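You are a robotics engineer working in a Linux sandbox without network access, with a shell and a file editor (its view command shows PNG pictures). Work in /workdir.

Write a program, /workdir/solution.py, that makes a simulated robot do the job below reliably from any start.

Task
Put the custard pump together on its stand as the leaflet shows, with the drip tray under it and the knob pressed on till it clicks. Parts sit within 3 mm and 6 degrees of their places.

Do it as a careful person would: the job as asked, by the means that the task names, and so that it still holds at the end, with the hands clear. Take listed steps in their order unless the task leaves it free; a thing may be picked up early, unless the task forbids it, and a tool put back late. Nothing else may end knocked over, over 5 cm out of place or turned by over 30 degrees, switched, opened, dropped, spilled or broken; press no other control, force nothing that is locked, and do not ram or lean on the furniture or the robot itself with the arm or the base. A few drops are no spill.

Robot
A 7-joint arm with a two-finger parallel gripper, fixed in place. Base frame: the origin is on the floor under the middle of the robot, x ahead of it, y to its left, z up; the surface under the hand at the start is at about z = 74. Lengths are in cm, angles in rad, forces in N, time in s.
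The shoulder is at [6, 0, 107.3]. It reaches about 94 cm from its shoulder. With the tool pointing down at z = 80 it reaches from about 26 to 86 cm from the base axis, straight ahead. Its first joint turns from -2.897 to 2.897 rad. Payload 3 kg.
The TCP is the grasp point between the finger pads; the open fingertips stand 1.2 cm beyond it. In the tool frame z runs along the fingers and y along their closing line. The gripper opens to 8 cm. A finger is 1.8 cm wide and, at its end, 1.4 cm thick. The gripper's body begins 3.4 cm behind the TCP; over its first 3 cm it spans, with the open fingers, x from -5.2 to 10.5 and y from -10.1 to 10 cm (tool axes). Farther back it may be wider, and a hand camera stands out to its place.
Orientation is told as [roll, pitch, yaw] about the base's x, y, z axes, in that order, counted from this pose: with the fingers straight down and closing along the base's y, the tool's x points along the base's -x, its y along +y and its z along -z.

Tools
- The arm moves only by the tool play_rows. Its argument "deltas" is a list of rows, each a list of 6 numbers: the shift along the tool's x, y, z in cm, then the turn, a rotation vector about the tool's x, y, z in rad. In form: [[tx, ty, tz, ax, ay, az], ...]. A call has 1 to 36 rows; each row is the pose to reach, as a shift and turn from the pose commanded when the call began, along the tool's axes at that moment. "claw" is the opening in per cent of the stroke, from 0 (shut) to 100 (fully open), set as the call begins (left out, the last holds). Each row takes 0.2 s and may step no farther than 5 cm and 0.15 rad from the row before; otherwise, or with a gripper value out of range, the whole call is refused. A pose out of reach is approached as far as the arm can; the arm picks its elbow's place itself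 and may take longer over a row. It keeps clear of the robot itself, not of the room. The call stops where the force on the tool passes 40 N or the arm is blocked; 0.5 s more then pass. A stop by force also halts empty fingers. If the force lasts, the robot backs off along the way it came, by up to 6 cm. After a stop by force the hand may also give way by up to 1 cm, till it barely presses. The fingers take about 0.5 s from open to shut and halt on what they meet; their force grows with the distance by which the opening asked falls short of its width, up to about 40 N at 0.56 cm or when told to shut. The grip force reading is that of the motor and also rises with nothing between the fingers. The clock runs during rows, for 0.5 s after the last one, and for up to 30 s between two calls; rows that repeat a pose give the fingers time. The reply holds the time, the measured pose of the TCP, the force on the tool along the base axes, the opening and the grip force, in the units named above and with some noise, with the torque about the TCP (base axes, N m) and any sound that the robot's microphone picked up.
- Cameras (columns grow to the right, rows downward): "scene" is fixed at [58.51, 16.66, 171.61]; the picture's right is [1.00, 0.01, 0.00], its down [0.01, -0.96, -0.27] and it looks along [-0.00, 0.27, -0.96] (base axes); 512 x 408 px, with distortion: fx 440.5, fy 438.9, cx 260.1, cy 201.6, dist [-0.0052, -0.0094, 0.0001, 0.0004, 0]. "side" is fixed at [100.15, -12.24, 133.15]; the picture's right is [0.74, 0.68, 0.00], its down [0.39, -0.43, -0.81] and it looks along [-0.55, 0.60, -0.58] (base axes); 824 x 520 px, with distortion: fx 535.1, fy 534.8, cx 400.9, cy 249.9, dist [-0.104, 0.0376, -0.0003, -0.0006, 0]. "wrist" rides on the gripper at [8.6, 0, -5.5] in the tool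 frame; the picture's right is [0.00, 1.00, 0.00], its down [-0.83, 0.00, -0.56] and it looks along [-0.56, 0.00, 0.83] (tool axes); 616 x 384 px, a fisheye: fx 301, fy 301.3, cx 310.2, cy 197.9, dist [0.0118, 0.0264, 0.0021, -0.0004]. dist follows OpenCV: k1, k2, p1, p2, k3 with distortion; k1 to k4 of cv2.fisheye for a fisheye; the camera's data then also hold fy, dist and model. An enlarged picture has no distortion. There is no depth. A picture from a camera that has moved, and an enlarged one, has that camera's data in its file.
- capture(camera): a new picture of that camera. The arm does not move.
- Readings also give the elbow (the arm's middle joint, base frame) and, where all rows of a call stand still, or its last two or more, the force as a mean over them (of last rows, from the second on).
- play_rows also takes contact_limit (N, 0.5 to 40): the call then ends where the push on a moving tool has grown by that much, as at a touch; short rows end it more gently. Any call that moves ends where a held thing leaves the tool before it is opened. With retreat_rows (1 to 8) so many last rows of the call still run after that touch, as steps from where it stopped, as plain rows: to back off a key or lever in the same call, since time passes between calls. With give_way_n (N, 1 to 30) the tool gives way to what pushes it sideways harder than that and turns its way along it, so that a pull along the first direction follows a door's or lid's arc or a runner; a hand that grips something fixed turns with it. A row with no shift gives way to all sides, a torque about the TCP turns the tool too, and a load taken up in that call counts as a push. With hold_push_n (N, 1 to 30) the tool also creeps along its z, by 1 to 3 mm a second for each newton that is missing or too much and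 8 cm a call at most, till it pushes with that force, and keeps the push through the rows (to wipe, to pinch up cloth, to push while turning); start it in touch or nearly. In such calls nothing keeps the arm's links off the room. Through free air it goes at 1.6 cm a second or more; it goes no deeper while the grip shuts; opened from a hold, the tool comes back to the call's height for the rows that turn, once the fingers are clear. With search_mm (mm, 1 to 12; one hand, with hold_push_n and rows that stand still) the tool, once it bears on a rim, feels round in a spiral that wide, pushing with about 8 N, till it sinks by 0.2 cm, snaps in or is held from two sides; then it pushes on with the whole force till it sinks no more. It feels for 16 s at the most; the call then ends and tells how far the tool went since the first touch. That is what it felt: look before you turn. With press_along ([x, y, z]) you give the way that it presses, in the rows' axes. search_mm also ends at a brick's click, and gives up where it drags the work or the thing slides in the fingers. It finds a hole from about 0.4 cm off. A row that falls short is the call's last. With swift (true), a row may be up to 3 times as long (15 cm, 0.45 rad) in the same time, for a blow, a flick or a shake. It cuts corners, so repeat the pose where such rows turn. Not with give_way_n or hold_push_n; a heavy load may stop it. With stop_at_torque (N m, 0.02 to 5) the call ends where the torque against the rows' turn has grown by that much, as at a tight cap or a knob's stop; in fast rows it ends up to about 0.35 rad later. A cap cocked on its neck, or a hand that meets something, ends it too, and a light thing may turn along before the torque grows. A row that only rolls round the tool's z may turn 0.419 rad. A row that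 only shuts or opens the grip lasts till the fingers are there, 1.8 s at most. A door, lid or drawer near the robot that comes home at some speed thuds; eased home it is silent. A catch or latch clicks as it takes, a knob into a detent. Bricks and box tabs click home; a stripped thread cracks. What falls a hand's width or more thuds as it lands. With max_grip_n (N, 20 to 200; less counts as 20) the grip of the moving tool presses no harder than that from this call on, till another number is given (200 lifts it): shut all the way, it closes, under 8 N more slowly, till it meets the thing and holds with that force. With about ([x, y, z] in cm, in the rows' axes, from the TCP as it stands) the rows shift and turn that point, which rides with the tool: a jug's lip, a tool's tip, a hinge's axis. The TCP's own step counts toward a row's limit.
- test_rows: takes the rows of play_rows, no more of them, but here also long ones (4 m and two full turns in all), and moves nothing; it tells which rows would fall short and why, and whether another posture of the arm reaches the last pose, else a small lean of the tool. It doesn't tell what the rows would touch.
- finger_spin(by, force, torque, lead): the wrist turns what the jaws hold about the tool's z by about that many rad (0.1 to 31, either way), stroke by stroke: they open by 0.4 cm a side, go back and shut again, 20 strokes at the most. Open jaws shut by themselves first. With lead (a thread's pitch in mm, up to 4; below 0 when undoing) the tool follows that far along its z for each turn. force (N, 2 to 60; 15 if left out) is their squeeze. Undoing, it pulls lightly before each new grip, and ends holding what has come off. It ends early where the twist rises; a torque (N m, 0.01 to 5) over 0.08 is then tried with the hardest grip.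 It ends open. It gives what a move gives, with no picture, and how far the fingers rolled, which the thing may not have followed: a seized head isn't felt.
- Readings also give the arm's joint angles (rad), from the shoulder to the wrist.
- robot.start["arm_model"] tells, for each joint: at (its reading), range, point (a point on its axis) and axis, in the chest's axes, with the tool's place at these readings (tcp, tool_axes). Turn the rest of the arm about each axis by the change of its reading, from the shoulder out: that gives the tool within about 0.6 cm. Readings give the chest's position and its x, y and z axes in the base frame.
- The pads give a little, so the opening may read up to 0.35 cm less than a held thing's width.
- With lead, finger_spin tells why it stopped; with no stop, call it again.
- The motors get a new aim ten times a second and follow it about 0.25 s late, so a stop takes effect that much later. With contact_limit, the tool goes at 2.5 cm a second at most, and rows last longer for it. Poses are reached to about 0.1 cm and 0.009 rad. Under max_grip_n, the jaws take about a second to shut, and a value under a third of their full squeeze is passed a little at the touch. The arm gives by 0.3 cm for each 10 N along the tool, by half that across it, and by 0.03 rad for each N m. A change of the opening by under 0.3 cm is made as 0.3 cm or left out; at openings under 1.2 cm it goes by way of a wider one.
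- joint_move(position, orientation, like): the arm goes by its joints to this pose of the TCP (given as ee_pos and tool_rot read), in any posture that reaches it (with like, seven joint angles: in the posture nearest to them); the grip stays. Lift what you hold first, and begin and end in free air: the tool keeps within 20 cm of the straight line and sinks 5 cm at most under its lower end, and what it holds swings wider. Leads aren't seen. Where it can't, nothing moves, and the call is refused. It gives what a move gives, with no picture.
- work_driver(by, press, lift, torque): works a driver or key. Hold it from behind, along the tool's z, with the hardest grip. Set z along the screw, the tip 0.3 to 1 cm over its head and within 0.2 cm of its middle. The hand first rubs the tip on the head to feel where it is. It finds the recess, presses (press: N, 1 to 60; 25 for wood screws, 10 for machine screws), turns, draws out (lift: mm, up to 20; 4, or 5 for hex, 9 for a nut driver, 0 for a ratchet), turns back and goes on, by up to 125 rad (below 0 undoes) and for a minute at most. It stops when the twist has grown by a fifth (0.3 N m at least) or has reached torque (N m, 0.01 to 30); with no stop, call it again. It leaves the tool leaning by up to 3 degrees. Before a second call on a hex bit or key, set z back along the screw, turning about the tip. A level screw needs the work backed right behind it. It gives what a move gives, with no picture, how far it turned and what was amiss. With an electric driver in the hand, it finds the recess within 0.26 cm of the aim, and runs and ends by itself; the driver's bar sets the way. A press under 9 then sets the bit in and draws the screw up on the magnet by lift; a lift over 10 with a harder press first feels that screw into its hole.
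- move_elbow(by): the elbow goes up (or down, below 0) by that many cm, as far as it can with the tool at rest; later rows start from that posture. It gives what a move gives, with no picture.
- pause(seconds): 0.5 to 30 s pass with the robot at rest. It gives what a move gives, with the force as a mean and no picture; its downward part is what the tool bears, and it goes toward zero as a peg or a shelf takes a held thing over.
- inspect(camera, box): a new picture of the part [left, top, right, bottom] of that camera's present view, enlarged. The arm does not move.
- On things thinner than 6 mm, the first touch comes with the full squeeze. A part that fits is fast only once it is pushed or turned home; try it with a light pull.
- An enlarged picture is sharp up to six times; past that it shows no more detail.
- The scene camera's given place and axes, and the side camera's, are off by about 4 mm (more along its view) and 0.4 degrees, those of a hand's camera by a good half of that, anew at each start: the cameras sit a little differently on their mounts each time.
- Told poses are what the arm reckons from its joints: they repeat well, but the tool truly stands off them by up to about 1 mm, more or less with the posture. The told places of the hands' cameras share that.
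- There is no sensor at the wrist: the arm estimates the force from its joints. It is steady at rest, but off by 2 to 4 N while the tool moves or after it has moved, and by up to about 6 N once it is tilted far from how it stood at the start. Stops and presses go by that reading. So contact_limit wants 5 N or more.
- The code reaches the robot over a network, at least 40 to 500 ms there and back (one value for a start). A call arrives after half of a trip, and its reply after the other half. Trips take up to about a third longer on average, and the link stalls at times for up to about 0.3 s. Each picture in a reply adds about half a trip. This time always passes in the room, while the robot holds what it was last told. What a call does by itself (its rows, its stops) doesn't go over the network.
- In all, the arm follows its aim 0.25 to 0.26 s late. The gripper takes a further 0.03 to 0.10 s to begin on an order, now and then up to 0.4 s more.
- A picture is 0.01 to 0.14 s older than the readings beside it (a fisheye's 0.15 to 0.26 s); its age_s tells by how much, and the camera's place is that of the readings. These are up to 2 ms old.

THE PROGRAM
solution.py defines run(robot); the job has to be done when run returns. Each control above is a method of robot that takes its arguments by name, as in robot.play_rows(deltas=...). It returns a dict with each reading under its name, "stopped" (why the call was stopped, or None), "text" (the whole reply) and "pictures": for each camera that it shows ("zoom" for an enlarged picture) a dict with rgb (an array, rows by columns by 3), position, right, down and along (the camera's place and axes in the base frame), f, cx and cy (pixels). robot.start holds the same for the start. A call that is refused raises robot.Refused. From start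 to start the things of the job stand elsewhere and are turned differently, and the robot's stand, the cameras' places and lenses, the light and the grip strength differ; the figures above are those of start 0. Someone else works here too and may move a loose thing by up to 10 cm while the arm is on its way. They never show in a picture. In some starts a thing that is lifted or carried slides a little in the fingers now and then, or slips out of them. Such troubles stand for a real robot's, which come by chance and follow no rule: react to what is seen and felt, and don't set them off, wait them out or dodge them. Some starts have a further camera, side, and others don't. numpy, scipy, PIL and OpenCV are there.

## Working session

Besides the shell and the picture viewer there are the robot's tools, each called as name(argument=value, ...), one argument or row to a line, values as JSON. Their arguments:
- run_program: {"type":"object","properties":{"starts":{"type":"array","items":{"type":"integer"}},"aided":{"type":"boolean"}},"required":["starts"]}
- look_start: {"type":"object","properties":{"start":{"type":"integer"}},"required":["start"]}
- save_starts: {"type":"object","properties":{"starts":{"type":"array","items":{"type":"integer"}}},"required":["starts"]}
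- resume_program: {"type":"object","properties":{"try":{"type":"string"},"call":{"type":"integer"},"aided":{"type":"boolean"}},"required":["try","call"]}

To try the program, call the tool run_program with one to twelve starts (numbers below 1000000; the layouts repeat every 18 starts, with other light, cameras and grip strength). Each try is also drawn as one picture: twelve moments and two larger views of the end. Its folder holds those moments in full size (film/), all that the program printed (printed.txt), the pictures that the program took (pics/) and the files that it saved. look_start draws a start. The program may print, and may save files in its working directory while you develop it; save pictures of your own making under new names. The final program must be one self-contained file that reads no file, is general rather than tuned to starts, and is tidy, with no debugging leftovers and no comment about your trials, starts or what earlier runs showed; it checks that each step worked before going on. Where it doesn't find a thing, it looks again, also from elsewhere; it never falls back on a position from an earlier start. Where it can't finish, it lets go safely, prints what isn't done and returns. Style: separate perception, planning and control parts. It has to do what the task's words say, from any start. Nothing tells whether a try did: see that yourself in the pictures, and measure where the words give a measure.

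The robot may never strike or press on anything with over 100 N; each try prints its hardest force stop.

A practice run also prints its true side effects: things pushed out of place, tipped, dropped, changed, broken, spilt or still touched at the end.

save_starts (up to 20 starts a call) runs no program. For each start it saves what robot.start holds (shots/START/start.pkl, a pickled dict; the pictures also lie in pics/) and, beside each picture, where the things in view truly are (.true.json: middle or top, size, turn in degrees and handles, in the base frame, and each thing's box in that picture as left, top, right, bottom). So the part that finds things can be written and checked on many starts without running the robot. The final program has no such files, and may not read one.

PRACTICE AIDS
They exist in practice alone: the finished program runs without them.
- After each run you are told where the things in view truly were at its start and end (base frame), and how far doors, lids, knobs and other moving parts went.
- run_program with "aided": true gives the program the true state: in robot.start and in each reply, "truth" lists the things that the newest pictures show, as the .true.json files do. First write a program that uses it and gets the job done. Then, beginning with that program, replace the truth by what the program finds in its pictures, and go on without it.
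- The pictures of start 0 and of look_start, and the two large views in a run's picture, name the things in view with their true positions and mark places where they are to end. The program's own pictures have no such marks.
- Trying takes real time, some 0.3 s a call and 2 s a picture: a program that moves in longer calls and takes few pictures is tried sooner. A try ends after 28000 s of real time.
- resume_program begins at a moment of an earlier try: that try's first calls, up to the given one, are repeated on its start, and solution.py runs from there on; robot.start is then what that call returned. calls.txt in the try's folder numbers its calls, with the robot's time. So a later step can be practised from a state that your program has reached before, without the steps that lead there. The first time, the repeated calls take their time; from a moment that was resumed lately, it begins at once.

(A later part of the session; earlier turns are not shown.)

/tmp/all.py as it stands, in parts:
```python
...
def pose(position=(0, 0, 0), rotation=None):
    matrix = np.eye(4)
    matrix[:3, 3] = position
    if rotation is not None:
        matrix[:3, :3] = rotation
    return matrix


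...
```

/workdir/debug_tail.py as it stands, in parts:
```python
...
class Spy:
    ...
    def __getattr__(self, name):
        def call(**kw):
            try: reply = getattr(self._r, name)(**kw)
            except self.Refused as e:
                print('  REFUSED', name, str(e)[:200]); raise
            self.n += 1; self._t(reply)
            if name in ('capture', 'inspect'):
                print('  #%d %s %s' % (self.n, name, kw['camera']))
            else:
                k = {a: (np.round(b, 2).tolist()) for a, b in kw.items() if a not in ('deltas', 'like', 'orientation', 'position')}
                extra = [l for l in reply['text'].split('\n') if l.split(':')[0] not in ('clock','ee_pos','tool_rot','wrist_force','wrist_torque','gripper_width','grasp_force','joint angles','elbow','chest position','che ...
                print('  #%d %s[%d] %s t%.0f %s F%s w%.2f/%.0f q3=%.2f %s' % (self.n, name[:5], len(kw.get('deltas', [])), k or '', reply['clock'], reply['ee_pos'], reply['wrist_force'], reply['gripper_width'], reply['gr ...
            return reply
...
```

```bash
cd /workdir; W=130 ./S 026 | grep -v "heard: snap"
```

```text
== 026_start18 real time 2931 cpu 943
PUT_ASIDE drip tray (after #37)
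Looking again: the drip tray cannot be put down as it is held.
   fallen drip tray 0.57 lead [55.9 22.6 74.1] err [-0.05  0.   -0.01] tilt 0.0/0 yaw 0.3 cpu 49
TAMP seal ring (after #125)
   HOME False seal ring [50.3, 33.5, 83.4] [81.3, 85.5] 57
Looking again: the seal ring is not home.
   fallen seal ring 0.38 lead [49.7 34.1 81.6] err [-0.01  0.05  0.03] tilt 58.0/57 cpu 13
TAMP seal ring (after #147)
   HOME False seal ring [50.3, 33.5, 83.4] [81.3, 85.5] 57
Looking again: the barrel met something on its way in.
   fallen barrel 0.39 lead [58.8 20.9 74. ] err [-0.07  0.1  -0.01] tilt 0.0/0 cpu 12
Looking again: the barrel met something on its way in.
   fallen barrel 0.40 lead [58.7 20.9 74. ] err [-0.01  0.1  -0.01] tilt 0.0/0 cpu 12
Looking again: the barrel met something on its way in.
   fallen barrel 0.40 lead [58.8 20.9 74. ] err [ 0.   -0.02 -0.01] tilt 0.0/0 cpu 12
   HOME False spring [49.9, 34.2, 87.4] [85.4, 89.3] 35
Looking again: the spring is not home.
   fallen spring 0.22 lead [49.3 33.8 83.8] err [-0.39 -0.19 -0.67] tilt 33.9/35 cpu 22
   HOME False spring [49.9, 34.2, 87.4] [85.4, 89.3] 35
   HOME False spring [49.9, 34.2, 87.4] [85.4, 89.3] 35
PUT_ASIDE spring (after #369)
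   HOME False hopper [49.6, 34.1, 89.0] [85.4, 92.6] 0
Looking again: the hopper is not home.
   fallen hopper 0.48 lead [49.5 34.  86.2] err [-0.07  0.03  0.  ] tilt 0.0/0 cpu 21
   HOME False hopper [49.6, 34.1, 89.0] [85.4, 92.6] 0
   HOME False hopper [49.6, 34.1, 89.0] [85.4, 92.6] 0
   HOME False hopper [49.8, 34.1, 89.0] [85.4, 92.6] 0
Looking again: the hopper is not home.
   fallen hopper 0.49 lead [49.4 34.1 86.2] err [-0.07 -0.02 -0.01] tilt 0.1/0 cpu 21
   HOME False hopper [49.8, 34.1, 89.0] [85.4, 92.6] 0
   HOME False hopper [49.8, 34.1, 89.0] [85.4, 92.6] 0
   HOME False hopper [49.8, 34.1, 89.0] [85.4, 92.6] 0
Looking again: the hopper is not home.
   fallen hopper 0.17 lead [49.6 33.7 86.2] err [ 0.59 -0.12  0.98] tilt 12.2/0 cpu 20
   fallen hopper 0.12 lead [38.8 42.7 74. ] err [-12.83  11.06 -10.41] tilt 178.3/10 cpu 18
   fallen hopper 0.05 lead [44.3 55.9 74. ] err [ -8.03  21.83 -11.24] tilt 55.9/0 cpu 14
   fallen hopper 0.06 lead [46.3 40.1 74. ] err [-1.02  6.05 -6.75] tilt 108.5/0 cpu 22
   fallen hopper 0.00 lead [65.1 45.1 74. ] err [ 13.97   8.25 -10.75] tilt 62.4/0 cpu 13
  #562 joint[0]  t1126 [35.34, 26.89, 91.36] w7.94/0 heard: thud, thud
  #563 play_[5]  t1127 [35.73, 27.39, 89.61] w7.94/0 stops so far: 1, the hardest at 56 N | stopped in row 4: the force on the too
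Looking again: the arm stopped on its way (stopped in row 4: the force on the tool passed its limit at 56 N (the readings are from
  #564 play_[8]  t1130 [35.79, 27.39, 105.94] w8.01/0 stops so far: 1, the hardest at 56 N
  #565 joint[0]  t1133 [36.49, 9.82, 105.99] w8.01/0 stops so far: 1, the hardest at 56 N
  #571 joint[0]  t1139 [44.88, 20.88, 106.04] w8.01/0 stops so far: 1, the hardest at 56 N
  #572 joint[0]  t1141 [49.58, 33.81, 106.01] w8.01/0 stops so far: 1, the hardest at 56 N
  #573 play_[6]  t1142 [49.65, 33.71, 98.57] w8.01/0 stops so far: 1, the hardest at 56 N
  #575 joint[0]  t1148 [49.62, 33.72, 98.56] w8.01/0 stops so far: 1, the hardest at 56 N
   fallen hopper 0.06 lead [49.6 33.7 86.2] err [ 0.03 -7.81 13.76] tilt 94.4/57 cpu 19
  #577 joint[0]  t1171 [38.77, 49.9, 98.58] w8.01/0 stops so far: 1, the hardest at 56 N
  #578 play_[7]  t1173 [38.8, 49.94, 86.39] w8.01/0 stops so far: 1, the hardest at 56 N
  #580 joint[0]  t1179 [38.83, 49.89, 86.39] w8.01/0 stops so far: 1, the hardest at 56 N
   fallen hopper 0.10 lead [38.8 49.9 74. ] err [-10.78   8.84   0.69] tilt 173.2/57 cpu 13
  #582 play_[9]  t1194 [38.76, 49.84, 106.04] w8.01/0 stops so far: 1, the hardest at 56 N
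  #583 joint[0]  t1196 [25.62, 46.87, 105.94] w8.01/0 stops so far: 1, the hardest at 56 N
  #584 joint[0]  t1199 [14.76, 41.08, 106.02] w8.01/0 stops so far: 1, the hardest at 56 N
  #588 joint[0]  t1204 [48.89, 35.42, 106.03] w8.01/0 stops so far: 1, the hardest at 56 N
  #589 play_[5]  t1205 [48.9, 35.41, 99.93] w8.01/0 stops so far: 1, the hardest at 56 N
  #591 joint[0]  t1211 [48.89, 35.43, 99.95] w8.01/0 stops so far: 1, the hardest at 56 N
   fallen hopper 0.01 lead [48.9 35.4 87.6] err [ 1.04 -8.76 16.16] tilt 38.8/57 cpu 18
  #593 joint[0]  t1234 [44.3, 43.29, 99.98] w8.01/0 stops so far: 1, the hardest at 56 N
  #594 play_[7]  t1236 [44.29, 43.23, 86.4] w8.01/0 stops so far: 1, the hardest at 56 N
  #596 play_[4]  t1238 [44.31, 43.25, 88.88] w8.01/0 stops so far: 1, the hardest at 56 N
  #597 joint[0]  t1243 [44.28, 43.26, 88.89] w8.01/0 stops so far: 1, the hardest at 56 N
  #598 play_[4]  t1244 [44.31, 43.24, 86.39] w8.01/0 stops so far: 1, the hardest at 56 N
   fallen hopper 0.45 lead [44.3 43.3 74. ] err [-0.   -0.02 -0.03] tilt 56.8/57 cpu 23
PUT_ASIDE hopper (after #599)
  #600 play_[1] {'claw': 30.0} t1272 [44.31, 43.24, 86.41] w2.42/0 stops so far: 1, the hardest at 56 N
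  #601 play_[4]  t1273 [44.31, 43.22, 88.92] w2.42/0 stops so far: 1, the hardest at 56 N
  #602 joint[0]  t1276 [49.84, 46.8, 88.88] w2.42/0 stops so far: 1, the hardest at 56 N
  #603 joint[0]  t1278 [53.41, 48.93, 88.93] w2.42/0 stops so far: 1, the hardest at 56 N
  #604 play_[4]  t1279 [53.35, 48.95, 86.01] w2.42/0 stops so far: 1, the hardest at 56 N
  #606 play_[5]  t1282 [53.46, 47.79, 83.74] w2.42/0 stops so far: 1, the hardest at 56 N
  #607 play_[11] {'contact_limit': 7} t1284 [53.55, 45.84, 79.75] w2.42/0 stops so far: 1, the hardest at 56 N
  #608 play_[1] {'claw': 0.0} t1285 [53.57, 45.87, 79.74] w0.38/45 stops so far: 1, the hardest at 56 N
  #610 play_[6]  t1288 [53.58, 45.85, 83.29] w0.38/44 stops so far: 1, the hardest at 56 N
  #611 play_[27]  t1294 [60.48, 12.03, 84.92] w0.38/44 stops so far: 1, the hardest at 56 N
  #613 play_[4]  t1296 [60.5, 12.05, 84.9] w0.38/44 stops so far: 1, the hardest at 56 N
  #614 play_[15] {'contact_limit': 7} t1300 [60.53, 12.02, 80.89] w0.38/44 stops so far: 1, the hardest at 56 N
  #615 play_[1] {'claw': 30.0} t1301 [60.53, 12.02, 80.9] w2.38/0 stops so far: 1, the hardest at 56 N
  #616 play_[8]  t1304 [60.5, 11.98, 87.83] w2.38/0 stops so far: 1, the hardest at 56 N
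  #618 play_[1] {'claw': 30.0} t1305 [60.51, 11.97, 87.85] w2.38/0 stops so far: 1, the hardest at 56 N
  #619 joint[0]  t1309 [60.36, 12.08, 87.7] w2.38/0 stops so far: 1, the hardest at 56 N
  #620 joint[0]  t1311 [60.36, 12.01, 87.72] w2.38/0 stops so far: 1, the hardest at 56 N
  #621 joint[0]  t1313 [60.34, 11.96, 87.71] w2.38/0 stops so far: 1, the hardest at 56 N
  #622 joint[0]  t1314 [60.35, 11.97, 87.7] w2.38/0 stops so far: 1, the hardest at 56 N
  #623 joint[0]  t1315 [60.35, 11.97, 87.7] w2.38/0 stops so far: 1, the hardest at 56 N
  #624 joint[0]  t1316 [60.35, 12.0, 87.7] w2.38/0 stops so far: 1, the hardest at 56 N
  #625 joint[0]  t1317 [60.43, 11.88, 87.69] w2.38/0 stops so far: 1, the hardest at 56 N
  #627 play_[5]  t1319 [60.4, 11.96, 85.09] w2.38/0 stops so far: 1, the hardest at 56 N
  #628 play_[11] {'contact_limit': 7} t1322 [60.44, 11.93, 80.58] w2.38/0 stops so far: 1, the hardest at 56 N
  #629 play_[1] {'claw': 0.0} t1323 [60.45, 11.94, 80.6] w0.38/44 stops so far: 1, the hardest at 56 N
  #631 play_[6]  t1326 [60.42, 11.93, 84.15] w0.38/44 stops so far: 1, the hardest at 56 N
  #632 play_[14]  t1330 [53.98, 30.39, 100.79] w0.38/44 stops so far: 1, the hardest at 56 N
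Looking again: the barrel is not where it was.
  #635 play_[14]  t1334 [60.24, 11.99, 84.69] w0.38/44 stops so far: 1, the hardest at 56 N
  #636 play_[15] {'contact_limit': 7} t1338 [60.2, 11.99, 80.8] w0.38/44 stops so far: 1, the hardest at 56 N
  #637 play_[1] {'claw': 30.0} t1339 [60.2, 11.99, 80.82] w2.38/0 stops so far: 1, the hardest at 56 N
  #638 play_[8]  t1341 [60.22, 12.03, 87.77] w2.38/0 stops so far: 1, the hardest at 56 N
  #639 play_[9]  t1344 [60.31, 12.05, 106.11] w2.38/0 stops so far: 1, the hardest at 56 N
  #640 joint[0]  t1345 [46.55, 11.27, 106.03] w2.38/0 stops so far: 1, the hardest at 56 N
  #641 joint[0]  t1347 [36.42, 9.79, 106.02] w2.38/0 stops so far: 1, the hardest at 56 N
  #642 play_[1] {'claw': 100.0} t1348 [36.42, 9.77, 106.02] w8.01/0 stops so far: 1, the hardest at 56 N
  #646 joint[0]  t1353 [48.31, 13.58, 106.11] w8.01/0 stops so far: 1, the hardest at 56 N
  #647 joint[0]  t1355 [58.85, 16.98, 106.04] w8.01/0 stops so far: 1, the hardest at 56 N
  #648 play_[9]  t1358 [58.88, 16.93, 86.59] w8.01/0 stops so far: 1, the hardest at 56 N
  #650 joint[0]  t1363 [58.89, 16.94, 86.58] w8.01/0 stops so far: 1, the hardest at 56 N
   fallen hopper 0.51 lead [58.9 16.9 74.1] err [-0.   -0.03 -0.01] tilt 0.0/0 cpu 12
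  #652 play_[5]  t1377 [58.87, 16.92, 93.36] w8.01/0 stops so far: 1, the hardest at 56 N
  #653 joint[0]  t1383 [49.6, 34.07, 93.42] w8.01/0 stops so far: 1, the hardest at 56 N
   HOME False barrel [61.3, 51.9, 75.7] [73.3, 78.1] 90
  #655 joint[0]  t1388 [49.62, 34.03, 93.43] w8.01/0 stops so far: 1, the hardest at 56 N
   HOME False barrel [61.3, 51.9, 75.7] [73.3, 78.1] 90
  #657 play_[1] {'claw': 60.0} t1390 [49.62, 34.04, 93.44] w4.79/0 stops so far: 1, the hardest at 56 N
  #658 joint[0]  t1393 [49.62, 33.75, 93.81] w4.79/0 stops so far: 1, the hardest at 56 N
Looking again: the barrel is not as it was.
  #660 play_[7]  t1395 [49.6, 33.73, 105.99] w4.79/0 stops so far: 1, the hardest at 56 N
  #661 joint[0]  t1397 [43.86, 19.09, 106.02] w4.79/0 stops so far: 1, the hardest at 56 N
  #662 joint[0]  t1398 [36.43, 9.79, 106.02] w4.79/0 stops so far: 1, the hardest at 56 N
  #663 play_[1] {'claw': 100.0} t1399 [36.48, 9.81, 105.97] w8.01/0 stops so far: 1, the hardest at 56 N
  #670 joint[0]  t1406 [44.3, 19.91, 106.03] w8.01/0 stops so far: 1, the hardest at 56 N
  #671 joint[0]  t1408 [49.6, 33.78, 106.01] w8.01/0 stops so far: 1, the hardest at 56 N
  #672 play_[7]  t1410 [49.7, 33.68, 93.42] w8.01/0 stops so far: 1, the hardest at 56 N
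  #674 joint[0]  t1416 [49.64, 33.76, 93.4] w8.01/0 stops so far: 1, the hardest at 56 N
   fallen barrel 0.03 lead [49.6 33.7 82.4] err [-11.66 -18.68  11.61] tilt 59.7/90 cpu 17
  #676 joint[0]  t1436 [45.35, 25.65, 93.46] w8.01/0 stops so far: 1, the hardest at 56 N
  #677 joint[0]  t1438 [40.05, 18.43, 93.43] w8.01/0 stops so far: 1, the hardest at 56 N
  #678 play_[6]  t1440 [40.09, 18.5, 85.01] w8.01/0 stops so far: 1, the hardest at 56 N
  #680 joint[0]  t1445 [40.14, 18.43, 85.04] w8.01/0 stops so far: 1, the hardest at 56 N
   fallen barrel 0.09 lead [40.1 18.5 74. ] err [-23.43 -32.14   1.  ] tilt 78.1/90 cpu 10
  #682 play_[9]  t1458 [40.11, 18.47, 105.98] w8.01/0 stops so far: 1, the hardest at 56 N
  #683 joint[0]  t1461 [14.69, 41.08, 106.02] w8.01/0 stops so far: 1, the hardest at 56 N
  #689 joint[0]  t1466 [28.76, 48.79, 106.06] w8.01/0 stops so far: 1, the hardest at 56 N
  #690 joint[0]  t1468 [43.24, 51.6, 106.09] w8.01/0 stops so far: 1, the hardest at 56 N
  #691 joint[0]  t1469 [56.18, 51.0, 106.06] w8.01/0 stops so far: 1, the hardest at 56 N
  #692 joint[0]  t1471 [62.85, 49.6, 106.0] w8.01/0 stops so far: 1, the hardest at 56 N
  #693 play_[10]  t1474 [62.88, 49.77, 85.07] w8.01/0 stops so far: 1, the hardest at 56 N
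  #695 joint[0]  t1480 [62.93, 49.68, 85.03] w8.01/0 stops so far: 1, the hardest at 56 N
   fallen barrel 0.36 lead [62.9 49.7 74. ] err [ 0.01 -0.02  0.02] tilt 89.7/90 cpu 10
PUT_ASIDE barrel (after #696)
  #697 play_[1] {'claw': 60.0} t1494 [62.93, 49.67, 85.02] w4.79/0 stops so far: 1, the hardest at 56 N
  #698 joint[0]  t1499 [63.35, 48.96, 85.04] w4.79/0 stops so far: 1, the hardest at 56 N
  #699 play_[4]  t1500 [63.39, 48.98, 82.74] w4.79/0 stops so far: 1, the hardest at 56 N
  #701 play_[5]  t1503 [62.93, 49.62, 80.32] w4.79/0 stops so far: 1, the hardest at 56 N
  #702 play_[11] {'contact_limit': 7} t1505 [62.13, 50.81, 76.07] w4.79/0 stops so far: 1, the hardest at 56 N
  #703 play_[1] {'claw': 0.0} t1507 [62.14, 50.81, 76.08] w3.33/44 stops so far: 1, the hardest at 56 N
  #705 play_[6]  t1509 [62.14, 50.77, 79.53] w3.33/44 stops so far: 1, the hardest at 56 N
  #706 play_[20]  t1514 [50.66, 51.24, 82.05] w3.33/44 stops so far: 1, the hardest at 56 N
  #708 play_[4]  t1516 [50.67, 51.23, 82.04] w3.33/44 stops so far: 1, the hardest at 56 N
  #709 play_[15] {'contact_limit': 7} t1519 [50.68, 51.29, 78.02] w3.33/44 stops so far: 1, the hardest at 56 N
  #710 play_[1] {'claw': 60.0} t1520 [50.68, 51.3, 78.03] w4.83/0 stops so far: 1, the hardest at 56 N
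  #711 play_[8]  t1523 [50.62, 51.27, 85.04] w4.83/0 stops so far: 1, the hardest at 56 N
  #713 play_[1] {'claw': 60.0} t1525 [50.63, 51.27, 85.03] w4.83/0 stops so far: 1, the hardest at 56 N
  #714 joint[0]  t1526 [50.69, 51.31, 85.04] w4.83/0 stops so far: 1, the hardest at 56 N
  #715 joint[0]  t1528 [50.8, 51.15, 85.41] w4.83/0 stops so far: 1, the hardest at 56 N
  #716 joint[0]  t1529 [50.82, 51.04, 85.43] w4.83/0 stops so far: 1, the hardest at 56 N
  #717 joint[0]  t1530 [50.93, 51.02, 85.34] w4.83/0 stops so far: 1, the hardest at 56 N
  #719 play_[5]  t1533 [50.85, 51.05, 82.88] w4.83/0 stops so far: 1, the hardest at 56 N
  #720 play_[11] {'contact_limit': 7} t1536 [50.81, 51.04, 78.4] w4.83/0 stops so far: 1, the hardest at 56 N
  #721 play_[1] {'claw': 0.0} t1537 [50.88, 51.08, 78.45] w3.36/44 stops so far: 1, the hardest at 56 N
  #723 play_[6]  t1539 [50.87, 51.05, 81.94] w3.36/44 stops so far: 1, the hardest at 56 N
  #724 play_[12]  t1542 [51.09, 35.5, 92.29] w3.36/44 stops so far: 1, the hardest at 56 N
Looking again: the nozzle is not where it was.
  #727 play_[13]  t1547 [52.87, 54.98, 82.52] w3.36/44 stops so far: 1, the hardest at 56 N
  #728 play_[15] {'contact_limit': 7} t1551 [52.87, 55.0, 78.5] w3.36/44 stops so far: 1, the hardest at 56 N
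  #729 play_[1] {'claw': 60.0} t1552 [52.87, 55.01, 78.52] w4.76/0 stops so far: 1, the hardest at 56 N
  #730 play_[8]  t1554 [52.85, 55.01, 85.54] w4.76/0 stops so far: 1, the hardest at 56 N
  #731 play_[9]  t1557 [52.84, 54.94, 106.07] w4.76/0 stops so far: 1, the hardest at 56 N
  #732 joint[0]  t1558 [52.87, 44.61, 106.06] w4.76/0 stops so far: 1, the hardest at 56 N
  #733 joint[0]  t1560 [50.45, 31.87, 106.02] w4.76/0 stops so far: 1, the hardest at 56 N
  #734 joint[0]  t1561 [44.74, 19.46, 106.04] w4.76/0 stops so far: 1, the hardest at 56 N
  #735 joint[0]  t1563 [36.48, 9.82, 106.03] w4.76/0 stops so far: 1, the hardest at 56 N
  #736 play_[1] {'claw': 100.0} t1564 [36.49, 9.82, 106.02] w7.98/0 stops so far: 1, the hardest at 56 N
  #740 joint[0]  t1568 [45.5, 20.77, 106.07] w7.98/0 stops so far: 1, the hardest at 56 N
  #741 joint[0]  t1570 [50.84, 33.31, 106.05] w7.98/0 stops so far: 1, the hardest at 56 N
  #742 joint[0]  t1572 [52.98, 46.3, 106.03] w7.98/0 stops so far: 1, the hardest at 56 N
  #743 joint[0]  t1574 [52.88, 54.91, 106.03] w7.98/0 stops so far: 1, the hardest at 56 N
  #744 play_[10]  t1577 [52.77, 55.05, 85.01] w7.98/0 stops so far: 1, the hardest at 56 N
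< truncated lines 180-1114 >
...len barrel 0.15 lead [67.2 28.2 73.8] err [ 5.72 -3.38 -8.61] tilt 83.2/0 cpu 18
  #1886 play_[4]  t5053 [67.22, 28.22, 87.38] w7.96/0 stops so far: 2, the hardest at 97 N
  #1887 joint[0]  t5054 [61.11, 25.74, 87.34] w7.96/0 stops so far: 2, the hardest at 97 N
  #1888 joint[0]  t5056 [55.71, 23.39, 88.35] w8.00/1 stops so far: 2, the hardest at 97 N
  #1889 play_[5]  t5058 [56.33, 23.04, 88.46] w8.00/1 stops so far: 3, the hardest at 97 N | stopped in row 4: the force on the to
Looking again: the arm stopped on its way (stopped in row 4: the force on the tool passed its limit at 52 N (the readings are from
  #1890 play_[8]  t5060 [56.16, 23.55, 105.4] w7.96/0 stops so far: 3, the hardest at 97 N
  #1891 joint[0]  t5062 [42.99, 21.88, 105.91] w7.96/0 stops so far: 3, the hardest at 97 N
  #1892 joint[0]  t5063 [31.91, 18.75, 105.94] w7.96/0 stops so far: 3, the hardest at 97 N
  #1898 joint[0]  t5070 [41.4, 25.66, 105.95] w7.96/0 stops so far: 3, the hardest at 97 N
  #1899 joint[0]  t5071 [50.9, 32.52, 105.93] w7.96/0 stops so far: 3, the hardest at 97 N
  #1900 joint[0]  t5073 [58.09, 37.72, 105.94] w7.96/0 stops so far: 3, the hardest at 97 N
  #1901 play_[7]  t5075 [58.0, 37.71, 93.17] w7.96/0 stops so far: 3, the hardest at 97 N
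  #1903 joint[0]  t5081 [58.03, 37.65, 93.22] w7.96/0 stops so far: 3, the hardest at 97 N
   fallen barrel 0.05 lead [58.  37.7 82.2] err [-3.5  10.64 -0.06] tilt 89.6/0 cpu 18
  #1905 joint[0]  t5104 [57.44, 26.81, 93.23] w7.96/0 stops so far: 3, the hardest at 97 N
  #1906 play_[6]  t5106 [57.48, 26.72, 84.82] w7.96/0 stops so far: 3, the hardest at 97 N
  #1908 joint[0]  t5112 [57.42, 26.78, 84.83] w7.96/0 stops so far: 3, the hardest at 97 N
   fallen barrel 0.17 lead [57.4 26.8 73.8] err [-2.48 -2.26 -8.33] tilt 81.5/0 cpu 18
  #1910 play_[10]  t5133 [57.43, 26.78, 105.9] w7.96/0 stops so far: 3, the hardest at 97 N
  #1911 joint[0]  t5135 [37.5, 39.08, 105.87] w7.96/0 stops so far: 3, the hardest at 97 N
  #1912 joint[0]  t5138 [16.06, 40.78, 105.86] w7.96/0 stops so far: 3, the hardest at 97 N
  #1916 joint[0]  t5142 [40.55, 38.93, 105.87] w7.96/0 stops so far: 3, the hardest at 97 N
  #1917 joint[0]  t5144 [61.07, 25.43, 105.84] w7.96/0 stops so far: 3, the hardest at 97 N
  #1918 play_[10]  t5147 [60.93, 25.32, 84.88] w7.96/0 stops so far: 3, the hardest at 97 N
  #1920 joint[0]  t5153 [60.53, 26.14, 85.1] w7.76/0 stops so far: 3, the hardest at 97 N
   fallen barrel 0.11 lead [61.  25.4 73.8] err [-4.86 -5.34 -8.76] tilt 88.1/17 cpu 18
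  #1922 joint[0]  t5177 [58.64, 19.39, 85.14] w7.96/0 stops so far: 3, the hardest at 97 N
  #1924 joint[0]  t5183 [58.67, 19.37, 85.13] w7.96/0 stops so far: 3, the hardest at 97 N
   fallen barrel 0.06 lead [58.6 19.4 73.8] err [-11.37 -10.11  -5.31] tilt 10.2/0 cpu 14
  #1926 play_[9]  t5199 [58.6, 19.38, 105.85] w7.96/0 stops so far: 3, the hardest at 97 N
  #1927 joint[0]  t5202 [44.91, 28.18, 105.86] w7.96/0 stops so far: 3, the hardest at 97 N
  #1929 joint[0]  t5206 [57.68, 27.09, 105.88] w7.96/0 stops so far: 3, the hardest at 97 N
  #1930 joint[0]  t5208 [67.24, 24.4, 105.87] w7.96/0 stops so far: 3, the hardest at 97 N
  #1931 play_[10]  t5210 [67.3, 24.46, 84.8] w7.96/0 stops so far: 3, the hardest at 97 N
  #1933 play_[4]  t5213 [67.3, 24.47, 87.29] w7.96/0 stops so far: 3, the hardest at 97 N
  #1934 joint[0]  t5218 [66.87, 25.42, 87.86] w7.88/0 stops so far: 3, the hardest at 97 N
  #1935 play_[4]  t5219 [67.11, 25.27, 87.58] w7.92/0 stops so far: 4, the hardest at 97 N | stopped in row 3: the force on the to
Stopping: the arm stopped on its way (stopped in row 3: the force on the tool passed its limit at 66 N (the readings are from afte
  #1936 play_[8]  t5222 [67.36, 25.03, 93.68] w7.96/0 stops so far: 4, the hardest at 97 N
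Not done: fitting the barrel, spring, hopper, plunger, sieve, lid, knob.
== 026_start25 real time 2004 cpu 753
PUT_ASIDE knob (after #42)
Looking again: the drip tray has slipped out of the fingers.
   fallen drip tray 0.56 lead [60.6 31.2 74. ] err [ 0.03 -0.04 -0.01] tilt 0.0/0 yaw 0.4 cpu 35
Looking again: the drip tray has slipped out of the fingers.
   fallen drip tray 0.56 lead [59.6 32.6 74. ] err [-0.    0.06 -0.01] tilt 0.0/0 yaw -0.5 cpu 50
Looking again: the drip tray cannot be reached.
   fallen drip tray 0.56 lead [59.7 32.6 74. ] err [-0.    0.05 -0.01] tilt 0.0/0 yaw -0.5 cpu 56
Looking again: the drip tray cannot be reached.
   fallen drip tray 0.56 lead [59.7 32.6 74. ] err [ 0.    0.05 -0.01] tilt 0.0/0 yaw -0.4 cpu 55
Looking again: the drip tray cannot be reached.
   fallen drip tray 0.56 lead [59.7 32.6 74. ] err [-0.    0.03 -0.01] tilt 0.0/0 yaw -0.5 cpu 56
Looking again: the drip tray cannot be reached.
   fallen drip tray 0.56 lead [59.7 32.6 74. ] err [-0.01  0.04 -0.01] tilt 0.0/0 yaw -0.5 cpu 56
Looking again: the drip tray cannot be reached.
   fallen drip tray 0.56 lead [59.7 32.6 74. ] err [-0.02  0.05 -0.01] tilt 0.0/0 yaw -0.5 cpu 55
Looking again: the drip tray cannot be reached.
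   fallen drip tray 0.57 lead [59.7 32.6 74. ] err [-0.01  0.03 -0.01] tilt 0.0/0 yaw -0.5 cpu 54
Looking again: the drip tray cannot be reached.
   fallen drip tray 0.56 lead [59.7 32.6 74. ] err [-0.01  0.04 -0.01] tilt 0.0/0 yaw -0.5 cpu 54
Looking again: the drip tray cannot be reached.
   fallen drip tray 0.56 lead [59.7 32.6 74. ] err [ 0.    0.03 -0.01] tilt 0.0/0 yaw -0.5 cpu 51
Looking again: the drip tray cannot be reached.
   fallen drip tray 0.56 lead [59.7 32.6 74. ] err [ 0.02  0.05 -0.01] tilt 0.0/0 yaw -0.4 cpu 47
Looking again: the drip tray cannot be reached.
   fallen drip tray 0.56 lead [59.7 32.6 74. ] err [-0.02  0.05 -0.01] tilt 0.0/0 yaw -0.5 cpu 56
Stopping: the drip tray cannot be reached.
Not done: fitting the drip tray, nozzle, seal ring, barrel, spring, hopper, plunger, sieve, lid, knob.
== 026_start26 real time 3 cpu 1
ValueError: need at least one array to concatenate
== 026_start27 real time 2219 cpu 680
PUT_ASIDE drip tray (after #39)
TAMP seal ring (after #113)
   HOME False seal ring [59.4, 44.1, 83.5] [81.3, 85.6] 51
Looking again: the seal ring is not home.
   fallen seal ring 0.37 lead [58.9 44.5 81.6] err [ 0.04 -0.11 -0.06] tilt 49.8/51 cpu 14
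TAMP seal ring (after #139)
   HOME False seal ring [59.5, 44.0, 83.4] [81.1, 85.7] 56
TAMP seal ring (after #150)
   HOME False seal ring [60.8, 42.8, 89.4] [86.9, 91.9] 71
PUT_ASIDE seal ring (after #158)
Looking again: the seal ring is not as it was.
   fallen seal ring -0.01 lead [59.4 44.  81.8] err [ 1.21 -0.7   5.43] tilt 16.7/158 cpu 13
   fallen seal ring 0.00 lead [58.9 44.5 83.8] err [-2.09  2.37  8.74] tilt 74.9/158 cpu 11
   fallen seal ring 0.44 lead [59.6 42.1 76.8] err [-0.03 -0.12 -0.03] tilt 22.5/158 cpu 14
Looking again: the seal ring cannot be reached.
   fallen seal ring 0.07 lead [58.9 44.5 81.6] err [-2.07  0.47  6.3 ] tilt 83.1/158 cpu 15
   fallen seal ring -0.00 lead [58.9 44.5 83.8] err [-2.06  3.01  8.8 ] tilt 69.8/158 cpu 13
   fallen seal ring 0.44 lead [59.5 41.9 75.9] err [-0.01 -0.13 -0.01] tilt 22.5/158 cpu 15
Looking again: the seal ring cannot be reached.
   fallen seal ring 0.05 lead [58.9 44.5 81.6] err [-2.45  0.94  6.82] tilt 85.0/158 cpu 14
   fallen seal ring 0.01 lead [58.9 44.5 83.8] err [-2.1   2.41  8.79] tilt 74.7/158 cpu 13
   fallen seal ring 0.44 lead [59.5 41.9 75.9] err [ 0.03 -0.14  0.01] tilt 22.8/158 cpu 16
Looking again: the seal ring cannot be reached.
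   fallen seal ring 0.03 lead [58.9 44.5 81.6] err [-3.81  1.84  6.63] tilt 84.2/158 cpu 15
   fallen seal ring 0.02 lead [58.9 44.5 83.8] err [-1.86  1.9   8.79] tilt 80.4/158 cpu 14
   fallen seal ring 0.36 lead [59.5 41.9 76. ] err [-0.01 -0.09 -0.04] tilt 21.5/158 cpu 16
Looking again: the seal ring cannot be reached.
   fallen seal ring 0.06 lead [58.9 44.5 81.6] err [-2.12  0.49  6.27] tilt 83.2/158 cpu 15
   fallen seal ring 0.01 lead [58.9 44.5 83.8] err [-2.11  2.4   8.68] tilt 74.8/158 cpu 13
   fallen seal ring 0.44 lead [59.5 41.9 75.9] err [-0.01 -0.14  0.01] tilt 22.6/158 cpu 15
Looking again: the seal ring cannot be reached.
   fallen seal ring 0.05 lead [58.9 44.5 81.6] err [-2.32  0.81  6.67] tilt 85.2/158 cpu 14
   fallen seal ring 0.03 lead [58.9 44.5 83.8] err [-1.85  1.88  8.84] tilt 80.4/158 cpu 13
   fallen seal ring 0.42 lead [59.5 41.9 76. ] err [-0.01 -0.13 -0.01] tilt 22.8/158 cpu 15
Looking again: the seal ring cannot be reached.
   fallen seal ring 0.06 lead [58.9 44.5 81.6] err [-2.2   0.81  6.65] tilt 87.3/158 cpu 14
   fallen seal ring 0.01 lead [58.9 44.5 83.8] err [-2.13  2.44  8.74] tilt 75.1/158 cpu 12
   fallen seal ring 0.39 lead [59.5 41.9 75.9] err [-0.   -0.14 -0.03] tilt 23.8/158 cpu 14
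Looking again: the seal ring cannot be reached.
   fallen seal ring 0.02 lead [58.9 44.5 81.6] err [-3.85  1.85  6.56] tilt 84.8/158 cpu 13
   fallen seal ring -0.00 lead [58.9 44.5 83.8] err [-2.    3.01  8.89] tilt 69.1/158 cpu 11
   fallen seal ring 0.37 lead [59.5 41.9 75.9] err [-0.02 -0.12 -0.02] tilt 22.0/158 cpu 13
Looking again: the seal ring cannot be reached.
   fallen seal ring 0.02 lead [58.9 44.5 81.6] err [-3.83  1.84  6.59] tilt 84.8/158 cpu 14
   fallen seal ring -0.00 lead [58.9 44.5 83.8] err [-2.01  2.98  8.86] tilt 69.1/158 cpu 13
   fallen seal ring 0.42 lead [59.5 41.9 75.9] err [ 0.11 -0.09  0.07] tilt 22.7/158 cpu 15
Looking again: the seal ring cannot be reached.
   fallen seal ring 0.03 lead [58.9 44.5 81.6] err [-3.8   1.8   6.57] tilt 83.4/158 cpu 13
   fallen seal ring -0.00 lead [58.9 44.5 83.8] err [-1.99  2.98  8.86] tilt 69.2/158 cpu 12
   fallen seal ring 0.38 lead [59.6 41.9 76. ] err [-0.03 -0.13 -0.06] tilt 23.9/158 cpu 14
Looking again: the seal ring cannot be reached.
   fallen seal ring 0.03 lead [58.9 44.5 81.6] err [-3.84  1.86  6.62] tilt 84.5/158 cpu 13
   fallen seal ring 0.01 lead [58.9 44.5 83.8] err [-2.11  2.39  8.67] tilt 74.8/158 cpu 12
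   fallen seal ring 0.36 lead [59.5 41.9 75.8] err [ 0.01 -0.14 -0.03] tilt 24.2/158 cpu 14
Stopping: the seal ring cannot be reached.
Not done: fitting the seal ring, barrel, spring, hopper, plunger, sieve, lid, knob.
   held drip tray 0.38/0.39 slid [ 0.09 -0.    0.27] turn [-0.    2.79 -0.  ] err [ 0.03  0.02 -0.07] tilt 2.3/2 yaw 0.1 nom err [
== 026_start28 real time 673 cpu 153
Looking again: the fingers did not close on the drip tray.
   fallen drip tray 0.55 lead [60.4 20.  74. ] err [-0.09  0.01  0.05] tilt 0.0/0 yaw 0.1 cpu 40
TAMP seal ring (after #122)
   HOME False seal ring [59.3, 41.1, 83.4] [81.1, 85.6] 56
Looking again: the seal ring is not home.
   fallen seal ring 0.35 lead [59.7 40.6 81.6] err [-0.08  0.03  0.07] tilt 56.6/56 cpu 13
TAMP seal ring (after #146)
   HOME False seal ring [59.4, 41.1, 83.4] [81.1, 85.7] 56
TAMP seal ring (after #156)
   HOME False seal ring [59.3, 41.1, 83.4] [81.1, 85.6] 56
PUT_ASIDE seal ring (after #163)
Looking again: the fingers did not close on the seal ring.
   fallen seal ring 0.36 lead [59.2 41.2 81.7] err [-0.12  0.07  0.14] tilt 52.7/56 cpu 12
TAMP seal ring (after #190)
   HOME False seal ring [58.5, 42.7, 89.5] [86.9, 92.0] 76
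  #199 joint[0]  t370 [59.71, 40.55, 92.63] w5.22/0 heard: thud, thud
TAMP seal ring (after #200)
  #201 play_[1] {'claw': 33.75} t371 [59.7, 40.56, 92.63] w2.72/0 heard: thud, thud
   HOME False seal ring [-51.6, -116.1, 1.9] [-0.1, 3.9] 90
PUT_ASIDE seal ring (after #207)
Looking again: the seal ring is not as it was.
   fallen seal ring -0.08 lead [59.3 41.2 81.8] err [107.83 153.99  83.08] tilt 81.2/90 cpu 12
   fallen seal ring -0.07 lead [59.7 40.6 83.8] err [113.34 153.56  84.97] tilt 49.6/90 cpu 14
   placed seal ring MISSING
   HOME False seal ring [-51.6, -116.1, 1.9] [-0.1, 3.9] 90
   HOME False seal ring [-51.6, -116.1, 1.9] [-0.1, 3.9] 90
   placed seal ring MISSING
Stopping: the seal ring is nowhere to be seen.
Not done: fitting the seal ring, barrel, spring, hopper, plunger, sieve, lid, knob.
== 026_start29 real time 1921 cpu 598
PUT_ASIDE drip tray (after #37)
PUT_ASIDE drip tray (after #53)
PUT_ASIDE drip tray (after #68)
PUT_ASIDE drip tray (after #83)
PUT_ASIDE drip tray (after #98)
PUT_ASIDE drip tray (after #113)
PUT_ASIDE drip tray (after #128)
PUT_ASIDE drip tray (after #143)
PUT_ASIDE drip tray (after #158)
PUT_ASIDE drip tray (after #173)
PUT_ASIDE drip tray (after #188)
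PUT_ASIDE drip tray (after #203)
Looking again: the drip tray cannot be reached.
   fallen drip tray 0.54 lead [46.1 18.3 74. ] err [-0.02 -0.02 -0.01] tilt 0.0/0 yaw -0.2 cpu 37
Looking again: the drip tray cannot be reached.
   fallen drip tray 0.54 lead [46.1 18.3 74. ] err [-0.05 -0.01 -0.01] tilt 0.0/0 yaw -0.2 cpu 37
Looking again: the drip tray cannot be reached.
   fallen drip tray 0.54 lead [46.1 18.3 74. ] err [-0.02 -0.01 -0.01] tilt 0.0/0 yaw -0.2 cpu 38
Looking again: the drip tray cannot be reached.
   fallen drip tray 0.54 lead [46.1 18.3 74. ] err [-0.03  0.02 -0.01] tilt 0.0/0 yaw -0.3 cpu 37
Looking again: the drip tray cannot be reached.
   fallen drip tray 0.54 lead [46.1 18.4 74. ] err [-0.04 -0.01 -0.01] tilt 0.0/0 yaw -0.3 cpu 37
Looking again: the drip tray cannot be reached.
   fallen drip tray 0.54 lead [46.1 18.3 74. ] err [-0.04 -0.01 -0.01] tilt 0.0/0 yaw -0.3 cpu 36
Looking again: the drip tray cannot be reached.
   fallen drip tray 0.54 lead [46.1 18.3 74. ] err [-0.05 -0.01 -0.01] tilt 0.0/0 yaw -0.3 cpu 36
Looking again: the drip tray cannot be reached.
   fallen drip tray 0.54 lead [46.1 18.3 74. ] err [-0.02 -0.02 -0.01] tilt 0.0/0 yaw -0.2 cpu 36
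Looking again: the drip tray cannot be reached.
   fallen drip tray 0.54 lead [46.1 18.3 74. ] err [-0.02 -0.01 -0.01] tilt 0.0/0 yaw -0.2 cpu 35
Looking again: the drip tray cannot be reached.
   fallen drip tray 0.54 lead [46.1 18.3 74. ] err [-0.03 -0.01 -0.01] tilt 0.0/0 yaw -0.2 cpu 33
Looking again: the drip tray cannot be reached.
   fallen drip tray 0.54 lead [46.1 18.3 74. ] err [-0.02 -0.03 -0.01] tilt 0.0/0 yaw -0.2 cpu 33
Looking again: the drip tray cannot be reached.
   fallen drip tray 0.54 lead [46.1 18.3 74. ] err [-0.04 -0.01 -0.01] tilt 0.0/0 yaw -0.3 cpu 35
Stopping: the drip tray cannot be reached.
Not done: fitting the drip tray, nozzle, seal ring, barrel, spring, hopper, plunger, sieve, lid, knob.
   held drip tray 0.40/0.38 slid [-0.24  0.    0.05] turn [-0.   -1.86 -0.  ] err [ 0.12  0.01 -0.14] tilt 1.9/0 yaw 0.2 nom err [
   held drip tray 0.30/0.29 slid [0.1  0.   0.45] turn [0.   4.19 0.  ] err [ 0.04 -0.01 -0.62] tilt 5.3/0 yaw 0.2 nom err [-0.04 
   held drip tray 0.34/0.28 slid [-0.08 -0.01  0.65] turn [0.   4.66 0.  ] err [ 0.13  0.07 -0.68] tilt 5.6/0 yaw 0.1 nom err [-0.
   held drip tray 0.35/0.29 slid [-0.2  -0.    0.76] turn [-0.    4.73 -0.  ] err [ 0.23  0.16 -0.85] tilt 5.0/0 yaw 0.0 nom err [
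   held drip tray 0.32/0.28 slid [-0.01 -0.    0.59] turn [ 0.    4.38 -0.  ] err [ 0.09  0.02 -0.58] tilt 5.2/0 yaw 0.0 nom err [
```

```bash
cd /workdir && cat > S <<'EOF'
#!/bin/bash
# S run [start]: first events of every start of a run
for d in /workdir/runs/$1_start${2:-*}; do echo "== $(basename $d) $(tail -1 $d/log.txt)"
grep -a "^Looking\|^Stopping\|^While\|heard: thud\|MISSING\|^PUT_ASIDE\|HOME False\|^TAMP\|Error\|REFUSED\|passed its limit" $d/log.txt | sed 's/; the commanded pose.*//; s/ q3=[-0-9.]*//; s/ F\[[^]]*\]//; s/stops so far[^|]*//' | uniq | head -${N:-8} | cut -c1-${W:-120}; done
EOF
sed -i "s/'mean force',/'mean force','stops so far',/" debug_tail.py
grep -a -A14 "^Traceback" runs/026_start26/log.txt | grep -v "^    [ ~^]" | tail -9 | cut -c1-130
for s in 18 19 21 23 27; do echo == $s; grep -a -m1 -B3 -A9 "'claw': 44.38" runs/026_start$s/log.txt | grep -av "inspect" | sed 's/ q3=[-0-9.]*//; s/ F\[[^]]*\]//; s/nom err.*//' | cut -c1-125 | grep -a "claw\|seated\|contact"; done
```

```text
    try: _run(SPY)
  File "solution.py", line 2374, in run
    job.assemble()
  File "solution.py", line 2344, in assemble
    self.scout.find_stand()
  File "solution.py", line 1406, in find_stand
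    place = self.eyes.find(camera, self.eyes.overview(camera, middle, 55, []), STAND)
  File "solution.py", line 1194, in find
    matches = [match for match in overview.find(kind) if match.score > 0.7 * kind.look.least]
== 18
  #120 play_[6] {'claw': 44.38} t224 [49.67, 33.93, 85.76] w3.60/0 
  #121 play_[8] {'contact_limit': 7} t226 [49.76, 34.13, 84.44] w3.60/0 
  #122 play_[2] {'contact_limit': 7} t227 [49.76, 34.13, 84.45] w3.60/0 
  #123 play_[1] {'claw': 65.0} t228 [49.77, 34.12, 84.45] w5.18/0 
   seated seal ring 0.09 off seat [0.   0.02 1.53] err [-0.19  0.78  0.12] tilt 0.5/57
  #126 play_[1] {'claw': 33.75} t232 [49.75, 34.06, 91.44] w2.69/0 
== 19
  #90 play_[6] {'claw': 44.38} t165 [57.37, 43.17, 85.75] w3.51/0 
  #91 play_[8] {'contact_limit': 7} t168 [57.46, 43.16, 84.34] w3.51/0 
  #92 play_[2] {'contact_limit': 7} t169 [57.46, 43.16, 84.36] w3.51/0 
  #93 play_[1] {'claw': 65.0} t170 [57.46, 43.16, 84.36] w5.22/0 
   seated seal ring 0.10 off seat [0.02 0.02 1.58] err [ 0.77 -0.45  0.15] tilt 0.5/56
  #96 play_[1] {'claw': 33.75} t175 [57.54, 43.12, 91.37] w2.73/0 
== 21
  #92 play_[6] {'claw': 44.38} t149 [61.69, 47.59, 85.8] w3.54/0 
  #93 play_[8] {'contact_limit': 7} t152 [61.72, 47.49, 84.49] w3.54/0 
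  #94 play_[2] {'contact_limit': 7} t153 [61.72, 47.49, 84.49] w3.54/0 
  #95 play_[1] {'claw': 65.0} t154 [61.72, 47.49, 84.49] w5.23/0 
   seated seal ring 0.09 off seat [0.02 0.   1.53] err [ 1.27 -1.35 -0.  ] tilt 0.5/90
  #98 play_[1] {'claw': 33.75} t158 [61.73, 47.44, 91.48] w2.73/0 
== 23
  #151 play_[6] {'claw': 44.38} t362 [62.27, 33.94, 85.78] w3.54/0 
  #152 play_[8] {'contact_limit': 7} t365 [62.22, 33.92, 84.91] w3.54/0 stopped in row 8: CONTACT
  #153 play_[4] {'contact_limit': 7} t366 [62.24, 33.87, 84.64] w3.54/0 
  #154 play_[2] {'contact_limit': 7} t368 [62.21, 33.88, 84.59] w3.54/0 
  #155 play_[1] {'claw': 65.0} t369 [62.2, 33.87, 84.42] w5.25/0 
   seated seal ring 0.19 off seat [ 0.   -0.02  1.42] err [-0.18  0.1  -0.23] tilt 0.4/20
  #158 play_[1] {'claw': 33.75} t374 [62.18, 33.89, 91.43] w2.73/0 
== 27
  #108 play_[6] {'claw': 44.38} t167 [58.94, 44.45, 85.7] w3.53/0 
  #109 play_[8] {'contact_limit': 7} t169 [58.88, 44.45, 84.41] w3.53/0 
  #110 play_[2] {'contact_limit': 7} t170 [58.88, 44.45, 84.42] w3.53/0 
  #111 play_[1] {'claw': 65.0} t172 [58.87, 44.45, 84.34] w5.23/0 
   seated seal ring 0.10 off seat [-0.01  0.02  1.44] err [-0.28  0.46 -0.08] tilt 0.1/45
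  #114 play_[1] {'claw': 33.75} t175 [58.9, 44.49, 91.35] w2.73/0 
```

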